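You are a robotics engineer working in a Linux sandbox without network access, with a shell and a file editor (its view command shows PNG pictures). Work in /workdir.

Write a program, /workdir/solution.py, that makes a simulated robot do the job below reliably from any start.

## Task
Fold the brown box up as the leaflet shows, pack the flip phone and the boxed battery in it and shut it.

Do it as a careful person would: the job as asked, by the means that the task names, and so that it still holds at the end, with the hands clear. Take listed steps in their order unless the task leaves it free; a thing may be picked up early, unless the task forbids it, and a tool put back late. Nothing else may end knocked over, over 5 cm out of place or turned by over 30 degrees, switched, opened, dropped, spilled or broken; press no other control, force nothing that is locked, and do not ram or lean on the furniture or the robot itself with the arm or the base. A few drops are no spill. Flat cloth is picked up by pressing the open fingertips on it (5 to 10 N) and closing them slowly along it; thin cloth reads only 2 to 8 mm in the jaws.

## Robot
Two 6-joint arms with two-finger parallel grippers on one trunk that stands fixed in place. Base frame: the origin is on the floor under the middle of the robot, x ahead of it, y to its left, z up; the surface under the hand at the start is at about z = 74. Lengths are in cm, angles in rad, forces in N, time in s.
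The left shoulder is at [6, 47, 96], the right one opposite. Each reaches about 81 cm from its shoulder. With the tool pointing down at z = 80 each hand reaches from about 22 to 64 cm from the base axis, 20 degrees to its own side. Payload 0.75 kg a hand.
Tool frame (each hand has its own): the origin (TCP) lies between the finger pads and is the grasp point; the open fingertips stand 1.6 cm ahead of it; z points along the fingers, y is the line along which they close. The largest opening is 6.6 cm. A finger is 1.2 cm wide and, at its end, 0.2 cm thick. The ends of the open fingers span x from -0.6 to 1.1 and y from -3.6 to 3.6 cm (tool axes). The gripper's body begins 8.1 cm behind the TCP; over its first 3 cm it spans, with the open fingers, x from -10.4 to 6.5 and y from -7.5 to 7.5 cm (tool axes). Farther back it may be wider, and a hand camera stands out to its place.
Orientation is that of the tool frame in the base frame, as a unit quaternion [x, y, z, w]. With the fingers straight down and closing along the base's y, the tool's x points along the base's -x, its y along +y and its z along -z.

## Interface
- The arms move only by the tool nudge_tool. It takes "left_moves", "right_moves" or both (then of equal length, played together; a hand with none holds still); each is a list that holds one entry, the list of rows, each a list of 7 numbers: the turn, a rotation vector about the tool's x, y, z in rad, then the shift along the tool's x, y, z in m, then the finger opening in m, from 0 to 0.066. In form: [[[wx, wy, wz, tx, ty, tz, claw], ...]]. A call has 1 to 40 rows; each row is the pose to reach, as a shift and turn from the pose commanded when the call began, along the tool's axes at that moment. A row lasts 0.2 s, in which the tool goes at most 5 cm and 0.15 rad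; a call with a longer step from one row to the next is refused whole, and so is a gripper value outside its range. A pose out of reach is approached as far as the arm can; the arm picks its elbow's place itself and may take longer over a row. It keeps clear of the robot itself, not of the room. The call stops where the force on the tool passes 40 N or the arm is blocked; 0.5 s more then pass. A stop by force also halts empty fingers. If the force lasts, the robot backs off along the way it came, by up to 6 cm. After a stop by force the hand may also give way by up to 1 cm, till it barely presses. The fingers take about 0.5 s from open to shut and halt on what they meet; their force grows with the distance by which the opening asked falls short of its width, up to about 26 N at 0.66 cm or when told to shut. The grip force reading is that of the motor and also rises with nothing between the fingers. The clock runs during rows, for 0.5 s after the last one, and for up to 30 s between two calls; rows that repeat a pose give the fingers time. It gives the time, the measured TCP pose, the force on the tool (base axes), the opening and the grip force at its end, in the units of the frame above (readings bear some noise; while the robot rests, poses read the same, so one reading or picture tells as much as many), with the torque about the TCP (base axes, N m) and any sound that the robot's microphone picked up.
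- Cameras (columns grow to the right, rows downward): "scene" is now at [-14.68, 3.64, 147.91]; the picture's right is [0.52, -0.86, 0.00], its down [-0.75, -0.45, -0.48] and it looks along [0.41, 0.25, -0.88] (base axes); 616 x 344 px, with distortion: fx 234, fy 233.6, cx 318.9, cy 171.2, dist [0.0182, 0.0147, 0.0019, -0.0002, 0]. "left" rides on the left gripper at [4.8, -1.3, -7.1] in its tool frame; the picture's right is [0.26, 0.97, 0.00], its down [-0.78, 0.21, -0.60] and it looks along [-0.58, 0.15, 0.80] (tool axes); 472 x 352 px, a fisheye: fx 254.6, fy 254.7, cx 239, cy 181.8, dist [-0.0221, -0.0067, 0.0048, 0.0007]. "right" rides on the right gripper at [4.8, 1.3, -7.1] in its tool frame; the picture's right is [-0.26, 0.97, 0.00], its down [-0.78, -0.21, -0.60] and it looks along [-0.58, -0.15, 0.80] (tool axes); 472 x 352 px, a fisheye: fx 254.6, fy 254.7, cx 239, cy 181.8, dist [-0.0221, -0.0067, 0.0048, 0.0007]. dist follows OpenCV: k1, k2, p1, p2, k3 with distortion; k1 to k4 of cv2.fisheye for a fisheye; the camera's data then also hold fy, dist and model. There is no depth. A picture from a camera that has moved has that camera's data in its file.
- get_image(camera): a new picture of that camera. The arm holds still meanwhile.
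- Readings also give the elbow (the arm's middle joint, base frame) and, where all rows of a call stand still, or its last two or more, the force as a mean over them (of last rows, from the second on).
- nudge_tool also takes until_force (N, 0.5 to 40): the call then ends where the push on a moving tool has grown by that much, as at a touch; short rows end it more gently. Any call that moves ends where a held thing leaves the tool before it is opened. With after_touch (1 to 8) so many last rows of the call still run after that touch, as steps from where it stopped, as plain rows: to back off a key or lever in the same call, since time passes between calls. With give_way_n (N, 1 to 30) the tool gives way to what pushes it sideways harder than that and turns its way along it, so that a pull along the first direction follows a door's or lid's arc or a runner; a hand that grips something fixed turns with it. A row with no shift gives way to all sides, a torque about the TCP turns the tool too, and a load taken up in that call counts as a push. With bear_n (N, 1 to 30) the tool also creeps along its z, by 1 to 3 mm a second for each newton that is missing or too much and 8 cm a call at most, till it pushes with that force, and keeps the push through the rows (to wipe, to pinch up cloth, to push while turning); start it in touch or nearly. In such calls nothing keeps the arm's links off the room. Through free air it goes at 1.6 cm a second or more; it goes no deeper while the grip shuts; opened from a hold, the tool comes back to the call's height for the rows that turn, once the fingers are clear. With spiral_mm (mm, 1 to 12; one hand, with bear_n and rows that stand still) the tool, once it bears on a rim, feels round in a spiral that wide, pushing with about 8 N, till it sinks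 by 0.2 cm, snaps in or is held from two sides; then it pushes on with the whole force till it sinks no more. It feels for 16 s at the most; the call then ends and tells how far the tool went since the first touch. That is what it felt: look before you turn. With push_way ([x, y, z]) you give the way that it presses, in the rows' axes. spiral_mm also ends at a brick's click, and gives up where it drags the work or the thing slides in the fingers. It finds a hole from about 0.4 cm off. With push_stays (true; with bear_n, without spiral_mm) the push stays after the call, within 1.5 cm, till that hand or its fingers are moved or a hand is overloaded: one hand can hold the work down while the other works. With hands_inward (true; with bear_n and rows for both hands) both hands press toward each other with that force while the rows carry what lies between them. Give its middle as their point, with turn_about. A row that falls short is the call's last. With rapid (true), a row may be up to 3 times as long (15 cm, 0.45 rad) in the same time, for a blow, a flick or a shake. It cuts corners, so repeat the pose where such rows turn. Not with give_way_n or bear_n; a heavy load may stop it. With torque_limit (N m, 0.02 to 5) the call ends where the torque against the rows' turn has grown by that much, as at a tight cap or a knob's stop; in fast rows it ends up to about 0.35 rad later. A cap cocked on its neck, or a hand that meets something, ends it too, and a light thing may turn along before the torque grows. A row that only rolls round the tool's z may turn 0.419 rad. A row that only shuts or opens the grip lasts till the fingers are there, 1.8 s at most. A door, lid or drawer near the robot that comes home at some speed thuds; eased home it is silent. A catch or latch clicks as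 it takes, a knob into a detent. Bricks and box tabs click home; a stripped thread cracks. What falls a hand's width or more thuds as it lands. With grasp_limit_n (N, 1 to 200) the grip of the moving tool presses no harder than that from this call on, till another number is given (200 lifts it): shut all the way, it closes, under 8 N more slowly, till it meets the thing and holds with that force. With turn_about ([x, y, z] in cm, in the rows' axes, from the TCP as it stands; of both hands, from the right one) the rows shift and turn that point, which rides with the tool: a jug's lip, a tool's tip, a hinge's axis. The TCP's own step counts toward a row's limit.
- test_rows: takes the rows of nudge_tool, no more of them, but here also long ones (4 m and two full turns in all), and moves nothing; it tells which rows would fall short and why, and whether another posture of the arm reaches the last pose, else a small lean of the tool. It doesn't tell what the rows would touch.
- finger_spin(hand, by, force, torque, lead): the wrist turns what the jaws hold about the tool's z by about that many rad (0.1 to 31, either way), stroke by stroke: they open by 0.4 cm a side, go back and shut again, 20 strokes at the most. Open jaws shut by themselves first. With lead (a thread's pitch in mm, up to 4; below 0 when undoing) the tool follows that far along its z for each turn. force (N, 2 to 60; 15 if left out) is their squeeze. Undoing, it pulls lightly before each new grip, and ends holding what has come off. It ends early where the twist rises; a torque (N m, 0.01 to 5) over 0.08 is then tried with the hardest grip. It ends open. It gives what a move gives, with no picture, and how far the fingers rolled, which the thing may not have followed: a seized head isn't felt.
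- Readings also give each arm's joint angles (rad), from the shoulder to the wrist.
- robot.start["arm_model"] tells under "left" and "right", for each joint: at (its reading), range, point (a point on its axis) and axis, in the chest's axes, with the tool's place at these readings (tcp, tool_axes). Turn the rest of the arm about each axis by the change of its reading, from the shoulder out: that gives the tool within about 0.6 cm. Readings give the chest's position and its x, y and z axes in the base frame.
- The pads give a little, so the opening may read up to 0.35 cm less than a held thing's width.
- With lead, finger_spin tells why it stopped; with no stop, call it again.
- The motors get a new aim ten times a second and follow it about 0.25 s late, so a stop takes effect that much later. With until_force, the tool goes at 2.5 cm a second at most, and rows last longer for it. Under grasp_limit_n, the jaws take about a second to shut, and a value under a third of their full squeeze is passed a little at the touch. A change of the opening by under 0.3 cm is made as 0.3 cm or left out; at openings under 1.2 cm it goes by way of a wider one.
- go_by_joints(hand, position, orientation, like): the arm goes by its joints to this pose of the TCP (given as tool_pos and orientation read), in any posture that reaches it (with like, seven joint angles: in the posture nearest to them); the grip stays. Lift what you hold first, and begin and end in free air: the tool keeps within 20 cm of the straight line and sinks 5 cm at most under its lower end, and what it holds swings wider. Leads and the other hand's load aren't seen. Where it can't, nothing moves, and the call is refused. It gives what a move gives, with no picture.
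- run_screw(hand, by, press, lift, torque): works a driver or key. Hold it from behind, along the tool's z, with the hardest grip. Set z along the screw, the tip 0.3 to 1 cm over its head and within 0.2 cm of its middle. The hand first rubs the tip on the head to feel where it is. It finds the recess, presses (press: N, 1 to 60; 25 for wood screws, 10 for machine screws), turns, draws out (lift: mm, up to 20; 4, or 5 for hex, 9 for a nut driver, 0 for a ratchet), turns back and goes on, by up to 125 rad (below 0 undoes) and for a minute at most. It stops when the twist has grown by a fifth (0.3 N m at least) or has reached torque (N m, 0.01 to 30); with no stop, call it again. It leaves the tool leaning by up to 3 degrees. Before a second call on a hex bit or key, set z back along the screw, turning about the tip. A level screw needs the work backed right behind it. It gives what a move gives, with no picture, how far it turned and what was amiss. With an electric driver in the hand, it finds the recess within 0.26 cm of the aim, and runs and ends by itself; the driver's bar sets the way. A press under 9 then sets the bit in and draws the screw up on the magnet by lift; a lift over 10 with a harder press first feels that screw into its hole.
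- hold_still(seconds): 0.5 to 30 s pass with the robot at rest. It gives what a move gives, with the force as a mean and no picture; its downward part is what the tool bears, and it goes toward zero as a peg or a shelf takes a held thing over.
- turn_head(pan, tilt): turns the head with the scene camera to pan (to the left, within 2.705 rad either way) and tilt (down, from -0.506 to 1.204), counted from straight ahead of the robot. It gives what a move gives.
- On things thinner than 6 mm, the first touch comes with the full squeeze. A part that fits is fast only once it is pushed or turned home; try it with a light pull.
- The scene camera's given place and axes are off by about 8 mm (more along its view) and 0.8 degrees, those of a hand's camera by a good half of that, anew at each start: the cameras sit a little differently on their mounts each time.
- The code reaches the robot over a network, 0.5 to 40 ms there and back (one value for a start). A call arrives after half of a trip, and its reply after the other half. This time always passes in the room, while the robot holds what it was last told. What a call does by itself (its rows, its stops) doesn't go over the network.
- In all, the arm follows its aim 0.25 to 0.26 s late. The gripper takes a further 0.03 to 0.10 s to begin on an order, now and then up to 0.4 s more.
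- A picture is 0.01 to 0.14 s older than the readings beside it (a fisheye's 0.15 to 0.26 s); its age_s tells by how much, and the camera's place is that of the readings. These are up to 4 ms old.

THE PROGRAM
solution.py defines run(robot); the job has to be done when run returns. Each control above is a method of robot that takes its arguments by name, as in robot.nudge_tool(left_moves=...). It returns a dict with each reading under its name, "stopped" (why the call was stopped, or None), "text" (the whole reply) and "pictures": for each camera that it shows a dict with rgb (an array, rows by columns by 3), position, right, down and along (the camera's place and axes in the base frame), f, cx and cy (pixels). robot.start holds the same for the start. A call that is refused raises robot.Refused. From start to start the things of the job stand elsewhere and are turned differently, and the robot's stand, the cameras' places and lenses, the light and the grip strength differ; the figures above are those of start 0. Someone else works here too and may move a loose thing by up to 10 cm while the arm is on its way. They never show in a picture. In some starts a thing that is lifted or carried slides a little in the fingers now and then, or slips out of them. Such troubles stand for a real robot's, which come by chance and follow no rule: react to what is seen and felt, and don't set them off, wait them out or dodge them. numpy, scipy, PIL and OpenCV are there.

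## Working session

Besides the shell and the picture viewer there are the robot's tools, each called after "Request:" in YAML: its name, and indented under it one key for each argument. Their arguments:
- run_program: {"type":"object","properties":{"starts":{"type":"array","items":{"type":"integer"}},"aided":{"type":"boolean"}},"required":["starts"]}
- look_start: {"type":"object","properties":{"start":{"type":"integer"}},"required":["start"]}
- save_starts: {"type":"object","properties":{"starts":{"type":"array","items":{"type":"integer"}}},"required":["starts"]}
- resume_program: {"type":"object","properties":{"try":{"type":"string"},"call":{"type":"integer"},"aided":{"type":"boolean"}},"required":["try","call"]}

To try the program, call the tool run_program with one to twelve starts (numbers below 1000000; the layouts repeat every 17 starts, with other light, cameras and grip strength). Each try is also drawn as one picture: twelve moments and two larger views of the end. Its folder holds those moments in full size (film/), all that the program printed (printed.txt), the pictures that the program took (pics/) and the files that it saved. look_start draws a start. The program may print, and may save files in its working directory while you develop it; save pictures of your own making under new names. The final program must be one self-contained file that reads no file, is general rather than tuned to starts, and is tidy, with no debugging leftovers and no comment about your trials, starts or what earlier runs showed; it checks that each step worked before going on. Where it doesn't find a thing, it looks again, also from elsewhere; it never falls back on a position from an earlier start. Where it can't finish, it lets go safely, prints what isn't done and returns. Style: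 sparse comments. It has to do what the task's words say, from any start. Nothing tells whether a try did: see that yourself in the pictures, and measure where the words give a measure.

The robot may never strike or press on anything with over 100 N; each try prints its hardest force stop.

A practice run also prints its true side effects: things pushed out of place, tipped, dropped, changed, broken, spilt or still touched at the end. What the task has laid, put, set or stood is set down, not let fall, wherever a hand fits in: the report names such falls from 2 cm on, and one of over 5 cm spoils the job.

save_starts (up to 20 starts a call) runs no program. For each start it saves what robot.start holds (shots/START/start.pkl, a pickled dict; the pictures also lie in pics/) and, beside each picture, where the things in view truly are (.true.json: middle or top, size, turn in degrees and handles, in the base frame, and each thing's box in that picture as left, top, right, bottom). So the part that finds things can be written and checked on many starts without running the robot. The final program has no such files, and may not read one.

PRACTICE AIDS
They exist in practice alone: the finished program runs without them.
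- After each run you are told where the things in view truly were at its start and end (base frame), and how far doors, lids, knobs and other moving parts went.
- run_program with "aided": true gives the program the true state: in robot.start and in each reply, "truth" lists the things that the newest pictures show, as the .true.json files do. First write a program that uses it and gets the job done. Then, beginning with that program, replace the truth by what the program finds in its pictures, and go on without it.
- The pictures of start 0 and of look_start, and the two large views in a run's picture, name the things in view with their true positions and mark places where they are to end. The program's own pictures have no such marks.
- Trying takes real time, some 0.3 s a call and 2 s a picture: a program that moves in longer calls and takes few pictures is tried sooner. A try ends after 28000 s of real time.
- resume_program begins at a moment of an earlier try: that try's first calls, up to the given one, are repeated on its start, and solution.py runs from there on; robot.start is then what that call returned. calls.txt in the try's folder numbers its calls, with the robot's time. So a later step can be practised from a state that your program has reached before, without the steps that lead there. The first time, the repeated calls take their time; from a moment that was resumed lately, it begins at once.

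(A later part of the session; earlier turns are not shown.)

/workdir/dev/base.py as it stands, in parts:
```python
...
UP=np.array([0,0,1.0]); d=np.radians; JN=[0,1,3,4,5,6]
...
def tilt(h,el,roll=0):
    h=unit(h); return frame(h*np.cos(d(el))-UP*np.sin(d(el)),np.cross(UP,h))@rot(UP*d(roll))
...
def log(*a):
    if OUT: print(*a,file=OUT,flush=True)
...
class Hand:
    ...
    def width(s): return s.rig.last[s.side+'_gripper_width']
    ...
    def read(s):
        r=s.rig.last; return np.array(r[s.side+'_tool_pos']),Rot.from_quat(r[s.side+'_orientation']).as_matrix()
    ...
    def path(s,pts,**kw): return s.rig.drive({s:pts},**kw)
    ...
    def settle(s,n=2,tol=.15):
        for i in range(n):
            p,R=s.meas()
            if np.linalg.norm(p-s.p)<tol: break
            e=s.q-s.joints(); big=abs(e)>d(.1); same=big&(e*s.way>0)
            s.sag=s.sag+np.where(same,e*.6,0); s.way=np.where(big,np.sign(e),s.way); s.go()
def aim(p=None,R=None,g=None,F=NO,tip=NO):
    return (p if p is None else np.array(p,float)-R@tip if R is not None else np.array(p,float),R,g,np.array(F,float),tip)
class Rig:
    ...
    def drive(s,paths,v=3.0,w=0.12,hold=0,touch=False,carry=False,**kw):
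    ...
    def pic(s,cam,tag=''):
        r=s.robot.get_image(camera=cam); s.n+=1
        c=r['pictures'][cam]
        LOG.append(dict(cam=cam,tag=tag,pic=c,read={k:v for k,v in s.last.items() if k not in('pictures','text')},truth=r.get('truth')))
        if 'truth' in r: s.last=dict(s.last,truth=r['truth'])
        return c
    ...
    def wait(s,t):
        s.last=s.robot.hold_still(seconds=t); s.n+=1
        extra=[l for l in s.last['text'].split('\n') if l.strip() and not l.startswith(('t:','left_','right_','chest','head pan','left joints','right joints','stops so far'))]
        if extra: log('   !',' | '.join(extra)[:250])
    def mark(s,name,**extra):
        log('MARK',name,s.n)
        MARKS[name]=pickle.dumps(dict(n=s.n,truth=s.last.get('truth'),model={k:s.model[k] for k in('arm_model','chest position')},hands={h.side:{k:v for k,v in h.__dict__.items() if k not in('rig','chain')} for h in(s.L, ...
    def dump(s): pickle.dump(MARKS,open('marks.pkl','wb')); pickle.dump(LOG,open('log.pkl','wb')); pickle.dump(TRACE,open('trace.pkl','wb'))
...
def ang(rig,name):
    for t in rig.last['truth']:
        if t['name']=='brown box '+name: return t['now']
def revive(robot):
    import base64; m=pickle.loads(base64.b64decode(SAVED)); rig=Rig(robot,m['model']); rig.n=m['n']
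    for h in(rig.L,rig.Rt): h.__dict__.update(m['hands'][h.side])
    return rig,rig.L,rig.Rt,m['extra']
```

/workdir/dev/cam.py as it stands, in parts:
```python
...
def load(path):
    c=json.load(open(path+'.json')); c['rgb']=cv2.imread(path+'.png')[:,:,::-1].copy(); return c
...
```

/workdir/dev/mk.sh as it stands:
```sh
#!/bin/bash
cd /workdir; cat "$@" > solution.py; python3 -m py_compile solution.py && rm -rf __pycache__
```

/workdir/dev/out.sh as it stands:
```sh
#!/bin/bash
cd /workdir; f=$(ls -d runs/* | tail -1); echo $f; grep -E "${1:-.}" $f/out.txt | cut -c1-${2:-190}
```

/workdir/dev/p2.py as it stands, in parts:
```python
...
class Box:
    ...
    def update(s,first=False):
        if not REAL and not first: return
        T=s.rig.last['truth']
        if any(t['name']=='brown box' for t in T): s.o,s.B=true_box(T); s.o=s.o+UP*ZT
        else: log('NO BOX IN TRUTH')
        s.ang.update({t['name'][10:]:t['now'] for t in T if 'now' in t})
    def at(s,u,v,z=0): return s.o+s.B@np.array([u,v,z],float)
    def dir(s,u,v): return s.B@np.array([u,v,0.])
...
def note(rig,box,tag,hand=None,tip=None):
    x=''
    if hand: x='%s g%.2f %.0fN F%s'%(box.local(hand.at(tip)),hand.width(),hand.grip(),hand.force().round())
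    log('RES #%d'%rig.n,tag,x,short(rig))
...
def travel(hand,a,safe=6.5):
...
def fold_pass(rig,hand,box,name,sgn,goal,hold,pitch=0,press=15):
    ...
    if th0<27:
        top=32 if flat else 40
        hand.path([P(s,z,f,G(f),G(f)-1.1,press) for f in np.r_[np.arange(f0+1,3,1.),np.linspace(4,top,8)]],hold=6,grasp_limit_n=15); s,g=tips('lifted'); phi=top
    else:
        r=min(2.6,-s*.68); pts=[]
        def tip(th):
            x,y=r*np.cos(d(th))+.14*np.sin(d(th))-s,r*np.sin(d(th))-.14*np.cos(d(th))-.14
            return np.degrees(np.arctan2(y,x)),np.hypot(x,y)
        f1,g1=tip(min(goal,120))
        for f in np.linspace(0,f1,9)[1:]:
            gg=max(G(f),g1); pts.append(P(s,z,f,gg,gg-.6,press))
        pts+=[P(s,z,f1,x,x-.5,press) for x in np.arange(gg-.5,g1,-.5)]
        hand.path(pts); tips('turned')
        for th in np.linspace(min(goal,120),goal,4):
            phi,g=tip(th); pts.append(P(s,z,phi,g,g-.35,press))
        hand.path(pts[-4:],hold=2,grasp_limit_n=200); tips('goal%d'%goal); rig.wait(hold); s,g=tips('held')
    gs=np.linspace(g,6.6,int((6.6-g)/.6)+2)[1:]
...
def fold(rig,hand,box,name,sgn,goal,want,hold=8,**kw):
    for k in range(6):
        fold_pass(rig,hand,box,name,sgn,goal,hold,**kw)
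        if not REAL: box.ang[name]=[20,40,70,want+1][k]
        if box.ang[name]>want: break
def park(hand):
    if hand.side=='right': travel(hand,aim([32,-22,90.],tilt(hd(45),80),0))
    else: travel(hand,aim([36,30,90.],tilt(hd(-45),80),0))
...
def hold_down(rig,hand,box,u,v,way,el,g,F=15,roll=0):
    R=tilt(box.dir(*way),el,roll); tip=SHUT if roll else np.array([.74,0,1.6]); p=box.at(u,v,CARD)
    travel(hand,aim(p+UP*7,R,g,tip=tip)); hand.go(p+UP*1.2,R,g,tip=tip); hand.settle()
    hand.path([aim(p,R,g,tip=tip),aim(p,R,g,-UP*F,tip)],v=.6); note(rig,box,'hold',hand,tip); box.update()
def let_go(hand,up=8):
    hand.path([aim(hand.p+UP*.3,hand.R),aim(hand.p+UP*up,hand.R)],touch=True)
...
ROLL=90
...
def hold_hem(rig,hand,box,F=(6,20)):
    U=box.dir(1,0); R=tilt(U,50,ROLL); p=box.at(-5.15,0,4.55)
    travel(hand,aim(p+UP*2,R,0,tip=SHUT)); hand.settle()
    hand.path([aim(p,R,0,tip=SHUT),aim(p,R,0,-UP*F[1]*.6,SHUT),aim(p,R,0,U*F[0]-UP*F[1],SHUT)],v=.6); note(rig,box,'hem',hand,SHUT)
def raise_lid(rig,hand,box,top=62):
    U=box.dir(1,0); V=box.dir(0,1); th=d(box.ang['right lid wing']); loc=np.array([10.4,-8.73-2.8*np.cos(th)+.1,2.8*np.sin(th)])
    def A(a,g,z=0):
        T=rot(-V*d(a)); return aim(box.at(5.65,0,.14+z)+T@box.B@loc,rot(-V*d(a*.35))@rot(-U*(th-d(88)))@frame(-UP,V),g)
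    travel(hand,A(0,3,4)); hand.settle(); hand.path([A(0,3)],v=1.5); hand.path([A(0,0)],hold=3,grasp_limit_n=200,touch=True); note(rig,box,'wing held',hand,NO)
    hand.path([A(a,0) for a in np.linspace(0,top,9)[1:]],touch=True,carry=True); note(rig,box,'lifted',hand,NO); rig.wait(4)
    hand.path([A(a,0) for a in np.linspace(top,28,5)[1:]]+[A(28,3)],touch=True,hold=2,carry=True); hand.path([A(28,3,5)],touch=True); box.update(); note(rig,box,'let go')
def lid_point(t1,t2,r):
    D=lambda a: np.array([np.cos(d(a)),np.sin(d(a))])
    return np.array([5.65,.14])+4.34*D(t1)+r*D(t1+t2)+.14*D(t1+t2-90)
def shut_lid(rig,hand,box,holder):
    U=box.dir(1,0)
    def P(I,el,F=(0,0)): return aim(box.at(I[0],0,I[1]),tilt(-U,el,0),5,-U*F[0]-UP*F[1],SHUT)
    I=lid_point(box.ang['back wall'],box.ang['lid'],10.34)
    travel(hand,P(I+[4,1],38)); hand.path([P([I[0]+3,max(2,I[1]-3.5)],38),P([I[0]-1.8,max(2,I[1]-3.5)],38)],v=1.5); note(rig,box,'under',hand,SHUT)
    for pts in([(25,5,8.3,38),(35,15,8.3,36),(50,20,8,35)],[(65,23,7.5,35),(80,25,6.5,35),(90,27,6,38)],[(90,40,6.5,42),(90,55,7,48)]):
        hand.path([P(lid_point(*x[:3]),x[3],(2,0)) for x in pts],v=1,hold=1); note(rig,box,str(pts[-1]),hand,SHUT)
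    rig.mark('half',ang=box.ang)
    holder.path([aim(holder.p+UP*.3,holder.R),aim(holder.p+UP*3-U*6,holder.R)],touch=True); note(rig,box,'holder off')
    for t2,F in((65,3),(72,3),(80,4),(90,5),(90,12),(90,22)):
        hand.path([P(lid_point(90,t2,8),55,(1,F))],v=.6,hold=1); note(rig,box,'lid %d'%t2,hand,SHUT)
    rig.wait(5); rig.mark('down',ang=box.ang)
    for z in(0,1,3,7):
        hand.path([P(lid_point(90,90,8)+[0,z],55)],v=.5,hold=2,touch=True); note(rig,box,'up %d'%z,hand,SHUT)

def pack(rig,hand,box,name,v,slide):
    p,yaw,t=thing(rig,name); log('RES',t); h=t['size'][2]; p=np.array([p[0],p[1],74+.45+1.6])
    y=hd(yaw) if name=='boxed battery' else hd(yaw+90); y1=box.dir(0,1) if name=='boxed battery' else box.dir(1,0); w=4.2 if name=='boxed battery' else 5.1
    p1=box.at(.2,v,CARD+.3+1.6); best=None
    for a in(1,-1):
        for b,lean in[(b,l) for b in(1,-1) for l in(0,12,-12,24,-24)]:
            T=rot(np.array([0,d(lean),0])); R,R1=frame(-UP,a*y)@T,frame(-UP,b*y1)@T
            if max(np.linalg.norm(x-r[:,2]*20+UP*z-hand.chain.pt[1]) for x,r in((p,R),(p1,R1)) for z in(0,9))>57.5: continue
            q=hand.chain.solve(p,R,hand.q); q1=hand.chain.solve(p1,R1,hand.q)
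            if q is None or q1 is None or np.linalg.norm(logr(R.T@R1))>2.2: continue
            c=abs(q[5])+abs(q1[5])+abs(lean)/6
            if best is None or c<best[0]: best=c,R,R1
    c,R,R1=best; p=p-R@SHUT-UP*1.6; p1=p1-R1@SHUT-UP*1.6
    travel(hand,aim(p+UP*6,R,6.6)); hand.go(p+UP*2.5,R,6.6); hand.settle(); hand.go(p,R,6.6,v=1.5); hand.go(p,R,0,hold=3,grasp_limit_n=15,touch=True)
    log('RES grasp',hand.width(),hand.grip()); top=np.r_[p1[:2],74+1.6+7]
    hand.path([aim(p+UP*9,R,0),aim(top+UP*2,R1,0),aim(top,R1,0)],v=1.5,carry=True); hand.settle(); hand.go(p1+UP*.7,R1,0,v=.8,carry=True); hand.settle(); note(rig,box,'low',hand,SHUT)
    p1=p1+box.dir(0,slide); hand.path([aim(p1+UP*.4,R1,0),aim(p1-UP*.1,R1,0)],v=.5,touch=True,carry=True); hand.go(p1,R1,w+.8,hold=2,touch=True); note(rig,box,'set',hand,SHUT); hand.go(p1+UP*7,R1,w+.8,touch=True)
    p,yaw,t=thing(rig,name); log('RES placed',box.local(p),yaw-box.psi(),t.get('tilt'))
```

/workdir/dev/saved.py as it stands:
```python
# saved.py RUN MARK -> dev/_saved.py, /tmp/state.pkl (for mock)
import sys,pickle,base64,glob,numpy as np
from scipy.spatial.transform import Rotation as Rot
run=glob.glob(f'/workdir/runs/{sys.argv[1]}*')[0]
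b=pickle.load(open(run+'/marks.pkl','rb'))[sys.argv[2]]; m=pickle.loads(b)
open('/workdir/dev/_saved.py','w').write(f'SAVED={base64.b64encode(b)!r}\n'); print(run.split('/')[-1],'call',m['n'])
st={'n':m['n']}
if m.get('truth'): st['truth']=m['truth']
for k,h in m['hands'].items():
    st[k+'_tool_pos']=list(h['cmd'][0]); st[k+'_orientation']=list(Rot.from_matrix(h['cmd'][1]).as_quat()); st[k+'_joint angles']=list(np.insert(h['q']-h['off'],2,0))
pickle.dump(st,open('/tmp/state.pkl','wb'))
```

Request:
resume_program:
  try: "035_start2"
  call: 341
  aided: true

```text
start 2: the program ran to its end; ended at 748 s after 73 calls; force stops 0; side effects: return box lid is still touched; picture: runs/037_start2/film.png
truly, at the start (base frame, cm): brown box middle [34.9, 9.5, 74.1], turned -78.0 degrees; flip phone middle [29.2, 36.7, 74.9], turned -63.0 degrees; brown box inside top [35.1, 9.5, 74.3], turned -78.0 degrees; boxed battery middle [47.9, -9.3, 74.8], turned 177.0 degrees; brown box right side middle [37.3, -1.6, 74.1], turned to 0.0 degrees (shut 90.0, open 0.0); brown box right front ear middle [29.5, -3.3, 74.1], turned to -0.0 degrees (shut 90.0, open 0.0); brown box right back ear middle [44.9, 0.1, 74.1], turned to 0.0 degrees (shut 90.0, open 0.0); brown box front wall middle [27.2, 7.8, 74.1], turned to -0.0 degrees (shut 90.0, open 0.0); brown box wall top middle [24.8, 7.3, 74.1], turned to -0.0 degrees (shut 90.0, open 0.0); brown box left lid wing middle [47.7, 22.8, 74.1], turned to 0.0 degrees (shut 90.0, open 0.0); brown box inner wall middle [22.4, 6.7, 74.1], turned to -0.0 degrees (shut 90.0, open 0.0); brown box left back ear middle [40.1, 22.2, 74.1], turned to 0.0 degrees (shut 90.0, open 0.0); brown box back wall middle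 [42.5, 11.1, 74.1], turned to -0.0 degrees (shut 90.0, open 0.0); brown box right lid wing middle [52.1, 2.7, 74.1], turned to 0.0 degrees (shut 90.0, open 0.0); brown box left side middle [32.5, 20.5, 74.1], turned to 0.0 degrees (shut 90.0, open 0.0); brown box lid middle [49.7, 12.7, 74.1], turned to -0.0 degrees (shut 90.0, open 0.0)
truly, at the end (base frame, cm): brown box middle [37.5, 2.6, 74.1], turned 8.0 degrees; flip phone middle [35.3, 2.6, 75.2], turned 8.0 degrees; brown box inside top [37.5, 2.8, 74.3], turned 8.0 degrees; boxed battery middle [42.5, 3.9, 75.1], turned -172.0 degrees; brown box lid flap middle [37.8, 0.2, 83.2], turned to 99.4 degrees (shut 90.0, open 0.0); brown box lid middle [37.2, 5.0, 81.6], turned to 62.8 degrees (shut 90.0, open 0.0); brown box wall top middle [38.2, -2.7, 78.4], turned to 93.2 degrees (shut 90.0, open 0.0); brown box front wall middle [38.3, -3.0, 76.3], turned to 89.3 degrees (shut 90.0, open 0.0); brown box inner wall middle [38.2, -2.3, 76.3], turned to 85.9 degrees (shut 90.0, open 0.0); brown box right lid wing middle [45.8, 5.0, 80.5], turned to 96.7 degrees (shut 90.0, open 0.0); brown box left lid wing middle [28.8, 2.8, 80.5], turned to 93.4 degrees (shut 90.0, open 0.0); brown box back wall middle [36.7, 8.7, 76.3], turned to 79.0 degrees (shut 90.0, open 0.0); brown box right side middle [46.6, 3.9, 76.3], turned to 89.7 degrees (shut 90.0, open 0.0); brown box right back ear middle [43.4, 8.9, 76.3], turned to 88.7 degrees (shut 90.0, open 0.0); brown box left back ear middle [30.1, 7.1, 76.3], turned to 89.0 degrees (shut 90.0, open 0.0); brown box left side middle [28.4, 1.4, 76.3], turned to 89.7 degrees (shut 90.0, open 0.0)
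truly, parts that move: brown box right side turns from 90 (shut) to 0 (open) degrees: 0 at the start, 0 to 89.7 on the way, 89.7 at the end; brown box right front ear turns from 90 (shut) to 0 (open) degrees: -0 at the start, -0 to -0 on the way, -0 at the end; brown box right back ear turns from 90 (shut) to 0 (open) degrees: 0 at the start, 0 to 91.1 on the way, 88.7 at the end; brown box front wall turns from 90 (shut) to 0 (open) degrees: -0 at the start, -0 to 90.6 on the way, 89.3 at the end; brown box wall top turns from 90 (shut) to 0 (open) degrees: -0 at the start, -0 to 93.3 on the way, 93.2 at the end; brown box left lid wing turns from 90 (shut) to 0 (open) degrees: 0 at the start, 0 to 93.4 on the way, 93.4 at the end; brown box inner wall turns from 90 (shut) to 0 (open) degrees: -0 at the start, -0 to 85.9 on the way, 85.9 at the end; brown box left back ear turns from 90 (shut) to 0 (open) degrees: 0 at the start, 0 to 90.7 on the way, 89 at the end
```

```bash
cd /workdir; dev/out.sh 'RES probe' 420; dev/out.sh 'RES [^p]|RES pl|!|MARK' 170
```

```text
runs/037_start2
RES probe 38 74.4 (-1, 0, 0) left hand would fall short: row 11, 12, 13 (row 11: the arm would meet the robot's body; short by 1.2 cm and 0.0 rad; no clear posture reaches the last pose from here; it does with the tool turned by [-0.367, 0.367, -0.017] rad about the base axes)
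RES probe 19 74.4 (-1, 0, 0) left hand would fall short: row 11, 12, 13 (row 11: the arm would meet the robot's body; short by 1.1 cm and 0.0 rad; no clear posture reaches the last pose from here; it does with the tool turned by [-0.367, 0.367, -0.017] rad about the base axes)
RES probe 19 70.5 (-1, 0, 0) left hand would fall short: row 11, 12, 13 (row 11: the arm would meet the robot's body; short by 1.1 cm and 0.0 rad; no clear posture reaches the last pose from here; it does with the tool turned by [0.0, 0.524, 0.0] rad about the base axes)
RES probe 38 74.4 (0, 1, 0) left hand would fall short: row 12, 13 (row 12: the arm would meet the robot's body; short by 0.6 cm and 0.0 rad; no clear posture reaches the last pose from here; it does with the tool turned by [-0.192, 0.192, 0.0] rad about the base axes)
RES probe 19 70.5 (0, 1, 0) left hand would fall short: row 12, 13 (row 12: the arm would meet the robot's body; short by 1.0 cm and 0.0 rad; no clear posture reaches the last pose from here; it does with the tool turned by [0.0, 0.262, 0.0] rad about the base axes)
runs/037_start2
RES #350 hold [0.31 4.11 0.19] g0.00 26N F[ 0.  5. 17.] [36.9 3.4 74.10 y96 t0] lf=100 ls=90 iw=86 fw=89 lbe=89 wt=93 rlW=97 rbe=91 llW=93 rs=90
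RES #355 wing held [16.12 -8.33  2.87] g0.17 33N F[ 1. -0.  6.] [36.9 3.3 74.10 y96 t0] rlW=98 ls=90 iw=86 fw=89 lbe=89 wt=93 lf=100 rbe=91 rs=90 llW=93
RES #356 lifted [ 9.64 -9.04 10.33] g0.27 33N F[-12.  18.   3.] [37.1 3.0 74.10 y94 t0] rlW=94 ls=90 iw=86 lbe=89 fw=89 wt=93 bw=52 lf=100 rbe=91 rs=90 llW=93
RES #359 let go  [37.0 3.1 74.10 y96 t0] ls=90 iw=86 lbe=89 fw=89 wt=93 rlW=97 bw=23 lf=100 rbe=91 rs=90 llW=93
MARK raised 360
RES {'name': 'boxed battery', 'centre': [50.7, -13.1, 74.8], 'size': [4.2, 7.0, 1.6], 'yaw': -180.0, 'tilt': 0, 'foot_top_z': [74.0, 75.6]}
RES grasp 4.25 0.2
RES #372 low [ 0.14 -4.66  1.38] g4.11 16N F[-5. -5.  2.] [37.0 3.1 74.10 y96 t0] rs=90 rbe=91 iw=86 wt=93 fw=89 bw=23 lf=100 lbe=89 ls=90 rlW=97 llW=93
RES #374 set [ 0.28 -5.02  0.75] g5.03 0N F[ 1.  1. -1.] [37.5 3.0 74.10 y97 t0] rs=90 rbe=91 iw=86 wt=93 fw=89 bw=23 lbe=89 lf=100 ls=90 rlW=97 llW=93
RES placed [ 0.45 -5.28  0.93] -269.0 0
RES {'name': 'flip phone', 'centre': [27.8, 38.0, 74.9], 'size': [10.2, 5.1, 1.8], 'yaw': -68.0, 'tilt': 0, 'foot_top_z': [74.0, 75.8]}
RES grasp 5.07 13.1
RES #389 low [0.2  3.44 1.16] g5.07 14N F[-5.  7.  1.] [37.5 3.0 74.10 y97 t0] ls=90 iw=86 lbe=89 wt=93 fw=89 bw=23 rbe=91 rs=90 llW=93 rlW=97 lf=100
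RES #391 set [0.05 2.03 0.5 ] g5.85 0N F[ 0. -2. -2.] [37.5 3.0 74.10 y97 t0] iw=86 fw=89 wt=93 lbe=89 ls=90 bw=23 rbe=91 rs=90 llW=93 rlW=97
RES placed [0.16 2.1  1.03] -90.0 0
MARK packed 392
RES #397 hem [-5.35  0.13  4.38] g0.00 3N F[ 1. -6. 25.] [37.5 3.0 74.10 y97 t0] wt=93 fw=90 iw=86 lf=100 rs=90 ls=90 rbe=91 lbe=89 bw=23 rlW=97 llW=93
RES #399 under [17.32 -0.47  2.15] g4.96 0N F[-5.  2.  4.] [37.5 3.0 74.10 y97 t0] wt=93 fw=90 iw=86 lf=100 rlW=97 llW=93 bw=24 rs=90 ls=90 rbe=91 lbe=89
RES #400 (50, 20, 8, 35) [11.07  0.13 10.97] g4.96 0N F[-1.  3. -4.] [37.5 3.0 74.20 y97 t0] wt=93 lf=100 fw=91 iw=86 l=8 llW=93 rlW=97 bw=61 rs=90 ls=90 lbe=89 rbe=91
RES #401 (90, 27, 6, 38) [ 2.98 -0.09  9.93] g4.96 0N F[-6.  8.  3.] [37.5 3.0 74.20 y97 t0] wt=93 l=27 fw=91 iw=86 lf=100 bw=91 rlW=97 llW=93 lbe=90 rbe=91 rs=90 ls=90
RES #402 (90, 55, 7, 48) [ 0.01 -0.07  8.51] g4.96 0N F[-5.  8.  3.] [37.5 3.0 74.20 y97 t0] wt=93 l=55 fw=91 lf=100 iw=86 bw=91 rlW=97 llW=93 rbe=91 lbe=90 rs=90 ls=90
MARK half 402
RES #403 holder off  [37.4 2.8 74.10 y97 t0] l=55 lf=100 wt=93 bw=91 fw=89 rlW=97 llW=93 iw=86 rbe=91 lbe=90 rs=90 ls=90
RES #404 lid 65 [-1.09 -0.08  7.31] g4.96 0N F[-6.  8.  4.] [37.5 2.7 74.10 y97 t0] l=68 lf=100 wt=93 iw=86 fw=89 bw=91 rlW=97 llW=93 rbe=91 lbe=90 rs=90 ls=90
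RES #405 lid 72 [-1.44 -0.1   6.34] g4.96 1N F[-6.  7.  4.] [37.5 2.6 74.10 y98 t0] l=77 lf=100 wt=93 iw=86 fw=89 bw=91 rlW=97 llW=93 rbe=91 lbe=90 rs=90 ls=90
RES #406 lid 80 [-1.65 -0.1   5.16] g4.96 0N F[-5.  6.  5.] [37.5 2.6 74.10 y98 t0] l=88 wt=93 lf=99 iw=86 fw=89 bw=91 rlW=97 llW=93 rbe=91 lbe=90 rs=90 ls=90
RES #407 lid 90 [-2.05 -0.26  4.45] g4.96 1N F[-6.  9. 12.] [37.5 2.6 74.10 y98 t0] l=93 wt=93 lf=100 iw=86 fw=89 bw=91 rlW=97 llW=93 rs=90 rbe=91 lbe=91 ls=90
RES #408 lid 90 [-2.08 -0.24  4.47] g4.96 0N F[ 3. -3. 19.] [37.5 2.6 74.10 y98 t0] l=94 wt=93 lf=100 iw=86 fw=89 bw=91 rlW=97 llW=93 rs=90 rbe=91 lbe=91 ls=90
RES #409 lid 90 [-2.01 -0.23  4.53] g4.90 0N F[ 2. -4. 27.] [37.5 2.6 74.10 y98 t0] l=95 wt=93 lf=98 iw=86 fw=89 bw=89 rlW=97 llW=93 rs=90 rbe=90 ls=90 lbe=90
MARK down 410
RES #411 up 0 [-2.34 -0.51  4.82] g4.96 0N F[-0. -2. -1.] [37.5 2.6 74.10 y98 t0] l=93 wt=93 lf=99 iw=86 fw=89 bw=89 rlW=97 rs=90 llW=93 rbe=90 ls=90 lbe=90
RES #412 up 1 [-2.08 -0.48  5.2 ] g4.96 0N F[ 1. -0. -3.] [37.5 2.6 74.10 y98 t0] l=91 lf=99 wt=93 iw=86 fw=89 bw=87 rlW=97 llW=93 rs=90 rbe=89 lbe=89 ls=90
RES #413 up 3 [-1.94 -0.41  6.95] g4.96 0N F[ 0. -1. -5.] [37.5 2.6 74.10 y98 t0] l=79 lf=99 wt=93 iw=86 fw=89 bw=85 rlW=97 llW=93 rs=90 rbe=89 lbe=89 ls=90
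RES #414 up 7 [-1.82 -0.37 10.85] g4.96 0N F[-0.  1. -6.] [37.5 2.6 74.10 y98 t0] lf=99 l=63 wt=93 fw=89 iw=86 rlW=97 llW=93 bw=79 rs=90 rbe=89 lbe=89 ls=90
```

```bash
cd /workdir
python3 - <<'EOF'
import pickle,glob
for r in sorted(glob.glob('runs/00[2-3]*/log.pkl')):
    L=pickle.load(open(r,'rb')); print(r,[(i,l['cam'][0],l.get('tag')) for i,l in enumerate(L)])
EOF
ls /tmp/*.png | head -30
```

```text
runs/003_start0/log.pkl [(0, 'l', ''), (1, 'l', ''), (2, 'l', ''), (3, 'l', ''), (4, 'l', ''), (5, 'l', ''), (6, 'l', ''), (7, 'l', ''), (8, 'l', ''), (9, 'l', ''), (10, 'l', ''), (11, 'l', ''), (12, 'r', ''), (13, 'r', ''), (14, 'r', ''), (15, 'r', ''), (16, 'r', ''), (17, 'r', ''), (18, 'r', ''), (19, 'r', ''), (20, 'r', ''), (21, 'r', '')]
runs/003_start6/log.pkl [(0, 'l', ''), (1, 'l', ''), (2, 'l', ''), (3, 'l', ''), (4, 'l', ''), (5, 'l', ''), (6, 'l', ''), (7, 'l', ''), (8, 'l', ''), (9, 'l', ''), (10, 'l', ''), (11, 'l', ''), (12, 'r', ''), (13, 'r', ''), (14, 'r', ''), (15, 'r', ''), (16, 'r', ''), (17, 'r', ''), (18, 'r', ''), (19, 'r', ''), (20, 'r', ''), (21, 'r', '')]
/tmp/a.png
/tmp/b.png
/tmp/v_left.png
/tmp/v_right.png
/tmp/v_scene.png
```

```bash
cd /workdir; python3 - <<'EOF'
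import cv2,glob,numpy as np
fs=sorted(glob.glob('runs/002_start0/pics/*.png')); print(fs)
ims=[cv2.resize(cv2.imread(f),(236,176)) for f in fs]
while len(ims)%5: ims.append(ims[0]*0)
cv2.imwrite('/tmp/a.png',np.vstack([np.hstack(ims[i:i+5]) for i in range(0,len(ims),5)]))
EOF
```

```text
['runs/002_start0/pics/000_left.png', 'runs/002_start0/pics/000_right.png', 'runs/002_start0/pics/000_scene.png', 'runs/002_start0/pics/003_left.png', 'runs/002_start0/pics/006_left.png', 'runs/002_start0/pics/008_left.png', 'runs/002_start0/pics/010_left.png', 'runs/002_start0/pics/012_left.png', 'runs/002_start0/pics/016_scene.png']
```

View /tmp/a.png

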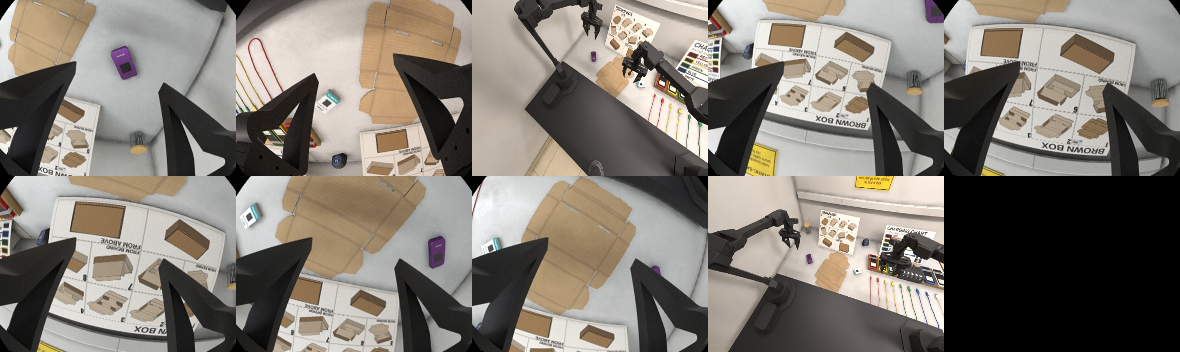

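```bash
cd /workdir; python3 - <<'EOF'
import cv2,numpy as np
a=[cv2.rotate(cv2.imread(f'runs/002_start0/pics/{n}_left.png'),cv2.ROTATE_180) for n in('006','008')]
o=np.vstack([cv2.resize(a[0][40:320,70:440],None,fx=3,fy=3,interpolation=cv2.INTER_LANCZOS4)])
cv2.imwrite('/tmp/a.png',o)
EOF
```

```text
(no output)
```

View /tmp/a.png

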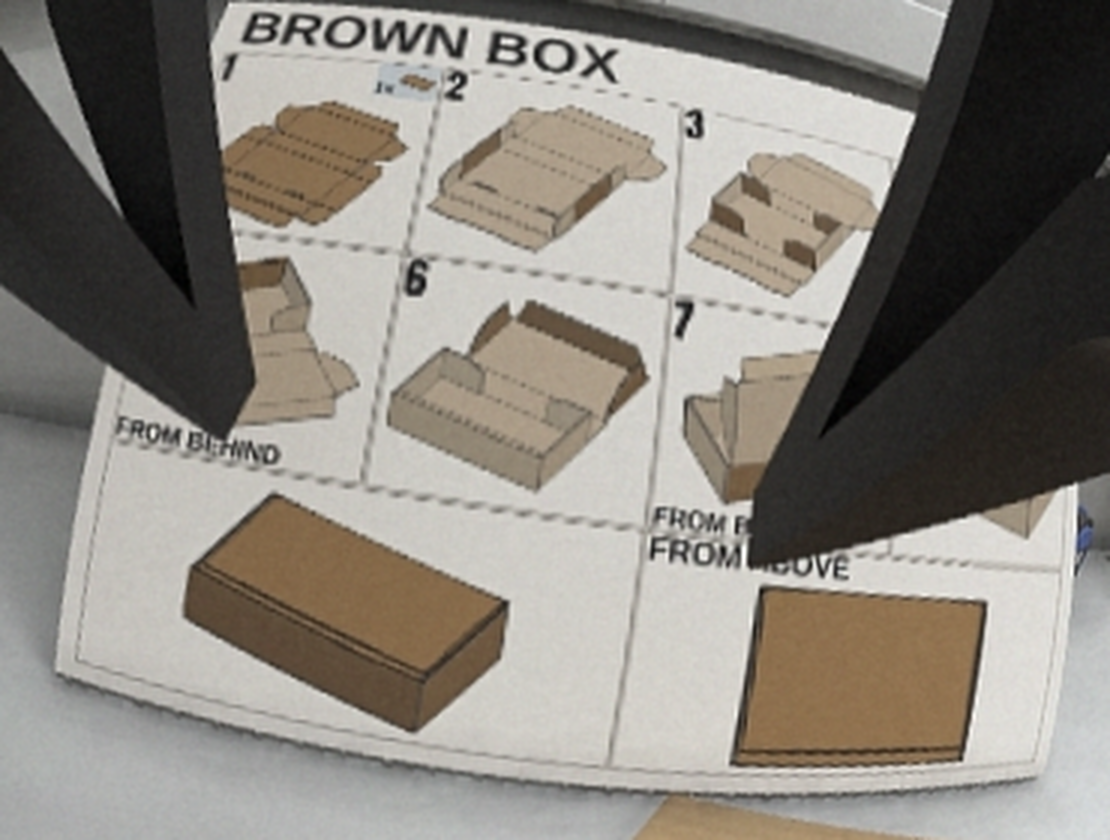

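```bash
cd /workdir
python3 - <<'EOF'
s=open('dev/p2.py').read()
a=s.index("def shut_lid"); b=s.index("def pack(")
s=s[:a]+'''def shut_lid(rig,hand,box,other):
    U=box.dir(1,0); roll=LROLL; k=np.sign(tilt(-U,45,roll)[2,1]); tipf=lambda: np.array([.25,k*hand.width()/2,1.6])
    def P(I,el,g,F=(0,0)): return aim(box.at(I[0],0,I[1]),tilt(-U,el,roll),g,-U*F[0]-UP*F[1],np.array([.25,k*g/2,1.6]))
    I=lid_point(box.ang['back wall'],box.ang['lid'],10.34)
    travel(hand,P(I+[4,1],40,0)); hand.path([P([I[0]+3,max(2.3,I[1]-3.3)],40,0),P([I[0]-1.6,max(2.3,I[1]-3.3)],40,0)],v=1.5); note(rig,box,'under',hand,tipf())
    for pts in([(27,3,8.5,38,0),(38,6,8.3,36,0),(55,10,8,35,0)],[(68,18,7.5,35,2),(80,25,6.5,35,3),(90,27,6,38,5)],[(90,40,5.7,43,6.6),(89,55,5.5,50,6.6)]):
        hand.path([P(lid_point(*x[:3]),x[3],x[4],(2,0)) for x in pts],v=1,hold=1); note(rig,box,str(pts[-1]),hand,tipf())
    other.path([aim(other.p+UP*.3,other.R),aim(other.p+UP*1-U*5,other.R),aim(other.p+UP*7-U*5,other.R)],touch=True); note(rig,box,'holder off')
    hand.path([P(lid_point(87,64,5.5),52,6.6,(0,3))],v=.6,hold=1); note(rig,box,'ready',hand,tipf()); box.update(); rig.mark('half',ang=box.ang)
    tuck_flap(rig,hand,box,other)
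LROLL=90
def tuck_flap(rig,hand,box,other):
    U=box.dir(1,0); roll=LROLL; k=np.sign(tilt(-U,45,roll)[2,1]); tipf=lambda: np.array([.25,k*hand.width()/2,1.6])
    def P(I,el,g,F=(0,0)): return aim(box.at(I[0],0,I[1]),tilt(-U,el,roll),g,-U*F[0]-UP*F[1],np.array([.25,k*g/2,1.6]))
    def Q(t1,t2,t3,off,F):
        D=lambda a: np.array([np.cos(d(a)),np.sin(d(a))]); I=np.array([5.65,.14])+4.34*D(t1)+10.34*D(t1+t2)+2.4*D(t1+t2+t3)+(.35+off)*D(t1+t2+t3-90)
        return aim(box.at(I[0],0,I[1]),tilt(U,50,ROLL),0,U*F[0]-UP*F[1],SHUT)
    r=box.ang['lid flap']; b,l=(box.ang['back wall'],box.ang['lid']) if REAL else (87,64)
    other.path([Q(b,l,r,1.5,(0,0))]); other.settle(); other.path([Q(b,l,r,0,(0,0))],v=.5,touch=True); note(rig,box,'on flap',other,SHUT)
    for a,F,G in(((86,67,85),(3,2),2),((84,70,108),(8,3),7),((84,76,104),(8,3),7),((85,82,97),(7,3),6)):
        rig.drive({other:[Q(*a,0,F)],hand:[P(lid_point(a[0],a[1]-1,5.5),52+(a[1]-64)*.8,6.6-max(0,a[1]-64)*.02,(G,1))]},v=.4,hold=1); note(rig,box,str(a),other,SHUT)
    rig.drive({other:[aim(other.p-U*1.5+UP*.5,other.R),aim(other.p-U*3+UP*2,other.R)],hand:[P(lid_point(87,82,5.5),66,6.3,(0,5))]},v=.6,touch=True); note(rig,box,'other off',hand,tipf())
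    for F in(8,15,22):
        hand.path([P(lid_point(88,92,5.6),75,6.4,(0,F))],v=.4,hold=1); note(rig,box,'home %d'%F,hand,tipf())
    rig.wait(10); rig.mark('down',ang=box.ang)
    for z in(0,1,5):
        hand.path([P(lid_point(88,92,5.6)+[.3*z,z],75,6.6)],v=.5,hold=2,touch=True); note(rig,box,'up %d'%z,hand,tipf())
    rig.wait(15); note(rig,box,'end'); rig.pic('scene')
'''+s[b:]
s=s.replace("        f1,g1=tip(min(goal,120))","        f1,g1=tip(min(goal,120))")
open('dev/p2.py','w').write(s)
EOF
cat > dev/e23.py <<'EOF'
def run(robot):
    rig,L,Rr,ex=revive(robot); box=Box(rig,ex['ang'])
    try:
        fold(rig,L,box,'lid flap',1,112,53,hold=3); rig.mark('flap',ang=box.ang)
        if box.ang['lid flap']<50: return
        hold_down(rig,Rr,box,.5,4,(1,0),58,0,roll=90); raise_lid(rig,L,box); let_go(Rr); rig.mark('raised',ang=box.ang)
        if not REAL: box.ang.update({'back wall':23,'lid':2})
        if box.ang['back wall']<15: return
        park(L); rig.pic('scene'); pack(rig,Rr,box,'boxed battery',-4.5,0); park(Rr); rig.pic('scene'); box.update()
        pack(rig,L,box,'flip phone',3.4,-1.2); box.update(); rig.mark('packed',ang=box.ang)
        travel(L,aim(box.at(24,0,12),tilt(-box.dir(1,0),45,LROLL),0,tip=SHUT))
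        hold_hem(rig,Rr,box); shut_lid(rig,L,box,Rr)
    finally: rig.dump()
EOF
python3 dev/saved.py 033 wing2; dev/mk.sh dev/base.py dev/_saved.py dev/p2.py dev/e23.py; python3 dev/mock.py 2 /tmp/state.pkl
```

```text
033_start2 call 313
call 366 ['left'] {'plate': 1.4} ['pack:380', 'go:64']
call 367 ['left'] {'plate': 1.4} ['pack:380', 'go:64']
call 368 ['left'] {'plate': 1.7} ['pack:382', 'path:65']Traceback (most recent call last):
  File "/workdir/dev/mock.py", line 44, in <module>
    G['run'](Robot()); print('mock ok')
    ~~~~~~~~^^^^^^^^^
  File "/workdir/solution.py", line 396, in run
    hold_hem(rig,Rr,box); shut_lid(rig,L,box,Rr)
                          ~~~~~~~~^^^^^^^^^^^^^^
  File "/workdir/solution.py", line 348, in shut_lid
    tuck_flap(rig,hand,box,other)
    ~~~~~~~~~^^^^^^^^^^^^^^^^^^^^
  File "/workdir/solution.py", line 359, in tuck_flap
    rig.drive({other:[Q(*a,0,F)],hand:[P(lid_point(a[0],a[1]-1,5.5),52+(a[1]-64)*.8,6.6-max(0,a[1]-64)*.02,(G,1))]},v=.4,hold=1); note(rig,box,str(a),other,SHUT)
    ~~~~~~~~~^^^^^^^^^^^^^^^^^^^^^^^^^^^^^^^^^^^^^^^^^^^^^^^^^^^^^^^^^^^^^^^^^^^^^^^^^^^^^^^^^^^^^^^^^^^^^^^^^^^^^^^^^^^^^^^^^^^
  File "/workdir/solution.py", line 98, in drive
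    if e>.15: raise Unreachable(f'{h.side} {p} {q} {e}')
              ^^^^^^^^^^^^^^^^^^^^^^^^^^^^^^^^^^^^^^^^^^
<run_path>.Unreachable: left [36.44  7.7  80.72] [0.75 0.52 1.88 1.08 0.47 3.02] 0.6322990770799282
```

```bash
cd /workdir; sed -i 's/^LROLL=90/LROLL=-90/' dev/p2.py; dev/mk.sh dev/base.py dev/_saved.py dev/p2.py dev/e23.py; python3 dev/mock.py 2 /tmp/state.pkl
```

```text
call 366 ['left'] {'plate': 1.4} ['pack:380', 'go:64']
call 367 ['left'] {'plate': 1.4} ['pack:380', 'go:64']
call 368 ['left'] {'plate': 1.7} ['pack:382', 'path:65']
mock ok
```

Request:
resume_program:
  try: "033_start2"
  call: 313
  aided: true

```text
start 2: the program crashed; ended at 719 s after 86 calls; force stops 0; side effects: return box back is still touched; return box front is still touched; picture: runs/038_start2/film.png
truly, at the start (base frame, cm): brown box middle [34.9, 9.5, 74.1], turned -78.0 degrees; flip phone middle [29.2, 36.7, 74.9], turned -63.0 degrees; brown box inside top [35.1, 9.5, 74.3], turned -78.0 degrees; boxed battery middle [47.9, -9.3, 74.8], turned 177.0 degrees; brown box right side middle [37.3, -1.6, 74.1], turned to 0.0 degrees (shut 90.0, open 0.0); brown box right front ear middle [29.5, -3.3, 74.1], turned to -0.0 degrees (shut 90.0, open 0.0); brown box right back ear middle [44.9, 0.1, 74.1], turned to 0.0 degrees (shut 90.0, open 0.0); brown box front wall middle [27.2, 7.8, 74.1], turned to -0.0 degrees (shut 90.0, open 0.0); brown box wall top middle [24.8, 7.3, 74.1], turned to -0.0 degrees (shut 90.0, open 0.0); brown box left lid wing middle [47.7, 22.8, 74.1], turned to 0.0 degrees (shut 90.0, open 0.0); brown box inner wall middle [22.4, 6.7, 74.1], turned to -0.0 degrees (shut 90.0, open 0.0); brown box left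 back ear middle [40.1, 22.2, 74.1], turned to 0.0 degrees (shut 90.0, open 0.0); brown box back wall middle [42.5, 11.1, 74.1], turned to -0.0 degrees (shut 90.0, open 0.0); brown box right lid wing middle [52.1, 2.7, 74.1], turned to 0.0 degrees (shut 90.0, open 0.0); brown box left side middle [32.5, 20.5, 74.1], turned to 0.0 degrees (shut 90.0, open 0.0); brown box lid middle [49.7, 12.7, 74.1], turned to -0.0 degrees (shut 90.0, open 0.0)
truly, at the end (base frame, cm): brown box middle [49.3, -16.8, 79.0], turned 9.0 degrees; flip phone middle [35.0, 2.7, 74.9], turned 8.0 degrees; brown box inside top [49.3, -16.8, 79.2], turned 9.0 degrees; brown box wall top middle [50.2, -23.5, 78.3], turned to 92.4 degrees (shut 90.0, open 0.0); brown box back wall middle [49.4, -14.3, 84.5], turned to 90.8 degrees (shut 90.0, open 0.0); brown box front wall middle [49.9, -22.3, 76.5], turned to 90.6 degrees (shut 90.0, open 0.0); brown box inner wall middle [49.8, -21.8, 77.0], turned to 86.6 degrees (shut 90.0, open 0.0); brown box left back ear middle [42.8, -15.7, 84.7], turned to 95.8 degrees (shut 90.0, open 0.0); brown box left front ear middle [43.5, -23.0, 77.4], turned to 90.9 degrees (shut 90.0, open 0.0); brown box right back ear middle [56.1, -13.7, 83.4], turned to 95.9 degrees (shut 90.0, open 0.0); brown box lid middle [50.7, -19.5, 89.5], turned to 0.6 degrees (shut 90.0, open 0.0); red small plug middle [42.1, -28.0, 74.4], turned -92.0 degrees; brown box left side middle [40.6, -19.7, 81.4], turned to 89.5 degrees (shut 90.0, open 0.0); brown box left lid wing middle [42.3, -22.0, 89.4], turned to 93.3 degrees (shut 90.0, open 0.0); red large plug middle [42.2, -34.1, 74.4], turned -90.0 degrees; brown box lid flap middle [51.8, -24.6, 92.1], turned to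 73.7 degrees (shut 90.0, open 0.0)
truly, parts that move: brown box right side turns from 90 (shut) to 0 (open) degrees: 0 at the start, 0 to 89.6 on the way, 89.5 at the end; brown box right front ear turns from 90 (shut) to 0 (open) degrees: -0 at the start, -0 to -0 on the way, -0 at the end; brown box right back ear turns from 90 (shut) to 0 (open) degrees: 0 at the start, 0 to 95.9 on the way, 95.9 at the end; brown box front wall turns from 90 (shut) to 0 (open) degrees: -0 at the start, -0 to 90.6 on the way, 90.6 at the end; brown box wall top turns from 90 (shut) to 0 (open) degrees: -0 at the start, -0 to 93.4 on the way, 92.4 at the end; brown box left lid wing turns from 90 (shut) to 0 (open) degrees: 0 at the start, 0 to 93.4 on the way, 93.3 at the end; brown box inner wall turns from 90 (shut) to 0 (open) degrees: -0 at the start, -0 to 86.6 on the way, 86.6 at the end; brown box left back ear turns from 90 (shut) to 0 (open) degrees: 0 at the start, 0 to 95.8 on the way, 95.8 at the end
Traceback (most recent call last):
  File "solution.py", line 396, in run
    hold_hem(rig,Rr,box); shut_lid(rig,L,box,Rr)
                          ~~~~~~~~^^^^^^^^^^^^^^
  File "solution.py", line 345, in shut_lid
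    hand.path([P(lid_point(*x[:3]),x[3],x[4],(2,0)) for x in pts],v=1,hold=1); note(rig,box,str(pts[-1]),hand,tipf())
    ~~~~~~~~~^^^^^^^^^^^^^^^^^^^^^^^^^^^^^^^^^^^^^^^^^^^^^^^^^^^^^^^^^^^^^^^^
  File "solution.py", line 65, in path
    def path(s,pts,**kw): return s.rig.drive({s:pts},**kw)
                                 ~~~~~~~~~~~^^^^^^^^^^^^^^
  File "solution.py", line 98, in drive
    if e>.15: raise Unreachable(f'{h.side} {p} {q} {e}')
              ^^^^^^^^^^^^^^^^^^^^^^^^^^^^^^^^^^^^^^^^^^
<run_path>.Unreachable: left [ 47.15 -13.71  81.44] [0.92 1.19 0.47 0.32 0.72 1.11] 3.7446930921854373
```

```bash
cd /workdir; dev/out.sh 'RES [^{]|!|MARK' 200 | sed -E 's/ (wt|iw|fw|rs|ls|rbe|lbe|lfe|rfe)=[0-9-]+//g'
```

```text
runs/038_start2
RES #318 down [-2.31 0.27 | 4.29 0.03] g6.60 0N Fz17  0.8 slid 0.11
RES #319 closed [-1.82 0.25 | 3.72 0.10] g5.54 10N Fz25  1.6 slid 0.30
RES #320 lifted [-1.67 0.35 | 1.71 2.31] g3.91 0N Fz22  0.9 slid 0.30
RES #321 off [-1.63 5.49 | 4.97 5.50] g6.60 0N Fz-4  1.2 slid 0.20
RES #324 down [-2.42 0.28 | 4.17 0.02] g6.60 0N Fz16  1.2 slid 0.00
RES #325 closed [-1.84 0.26 | 3.66 0.08] g5.51 10N Fz24  2.0 slid 0.30
RES #326 lifted [-0.80 0.36 | 2.71 2.49] g4.11 9N Fz24  46.3 slid 0.20
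RES #327 off [-0.82 5.45 | 5.74 5.47] g6.56 0N Fz-4  20.1 slid 0.10
RES #331 down [-2.64 0.27 | 3.96 0.16] g6.60 1N Fz13  20.1 slid 0.10
RES #332 closed [-2.22 0.29 | 3.39 0.28] g5.61 12N Fz20  24.1 slid 0.31
RES #333 lifted [-1.01 0.37 | 1.21 2.17] g2.86 0N Fz25  91.1 slid 0.21
RES #334 off [-0.94 5.42 | 5.66 5.43] g6.60 0N Fz-3  46.3 slid 0.12
RES #337 down [-3.39 0.27 | 3.21 0.19] g6.60 0N Fz16  46.3 slid 0.00
RES #338 closed [-3.09 0.26 | 2.15 0.24] g5.24 2N Fz16  53.7 slid 0.21
RES #339 turned [-3.08 0.35 | -1.16 1.70] g2.35 0N Fz25  135.1 slid 0.31
RES #340 goal112 [-3.09 0.35 | -1.01 1.83] g2.55 0N Fz26  129.6 slid 0.31
RES #341 held [-3.09 0.35 | -1.02 1.83] g2.55 0N Fz26  129.6 slid 0.31
RES #342 off [-2.98 5.42 | 3.62 5.43] g6.60 0N Fz-4  73.8 slid 0.11
MARK flap 342
RES #347 hold [0.24 4.07 0.3 ] g0.00 26N F[-1.  4. 20.] [36.8 3.4 74.30 y96 t1] lf=74 rlW=97 llW=93
RES #353 wing held [16.09 -8.24  2.76] g0.17 33N F[-2.  1.  2.] [36.8 3.3 74.20 y96 t0] rlW=98 lf=74 llW=93
RES #354 lifted [ 9.62 -9.15 10.21] g0.27 33N F[-10.  18.   1.] [37.1 2.8 74.10 y94 t0] rlW=94 bw=53 l=-2 lf=74 llW=93
RES #357 let go  [36.9 3.0 74.10 y96 t0] rlW=97 bw=23 lf=74 llW=93
MARK raised 358
RES grasp 4.25 0.1
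RES #372 low [ 0.06 -4.52  0.95] g4.11 16N F[10. 11. -5.] [36.9 3.0 74.10 y96 t0] bw=23 lf=74 rlW=97 llW=93
RES #374 set [ 0.06 -4.63  0.61] g5.03 0N F[-4. -4.  0.] [37.1 2.9 74.10 y97 t0] bw=23 lf=74 rlW=97 llW=93
RES placed [ 0.09 -4.84  0.93] -270.0 0
RES grasp 5.07 13.0
RES #386 low [0.22 3.44 1.3 ] g5.07 12N F[ 1. -1.  2.] [48.5 -18.7 75.00 y113 t9] lf=75 llW=93 l=-1 rlW=97 bw=17
RES #388 set [0.01 2.   0.84] g5.85 0N F[-2.  2.  0.] [48.8 -18.8 75.10 y111 t10] lf=94 llW=93 l=-1 rlW=97 bw=16
RES placed [0.06 2.11 0.73] -89.0 0
MARK packed 389
RES #394 hem [-5.89  0.79  3.2 ] g0.00 16N F[11. -1. 15.] [48.7 -18.7 74.10 y110 t0] lf=74 l=-1 bw=21
RES #397 under [17.96 -0.43  2.41] g0.00 0N F[-5.  7.  5.] [48.3 -18.0 74.10 y108 t0] lf=74 rlW=97 llW=93 bw=25
RES #398 (55, 10, 8, 35, 0) [11.47  0.37 10.9 ] g0.00 0N F[-4.  6.  4.] [47.8 -17.2 76.30 y110 t21] l=3 lf=74 bw=36 llW=93 rlW=97
RES #399 (90, 27, 6, 38, 5) [ 2.81 -1.48 11.95] g5.00 1N F[-10.  17.  11.] [49.3 -16.8 79.00 y99 t45] bw=91 llW=93
```

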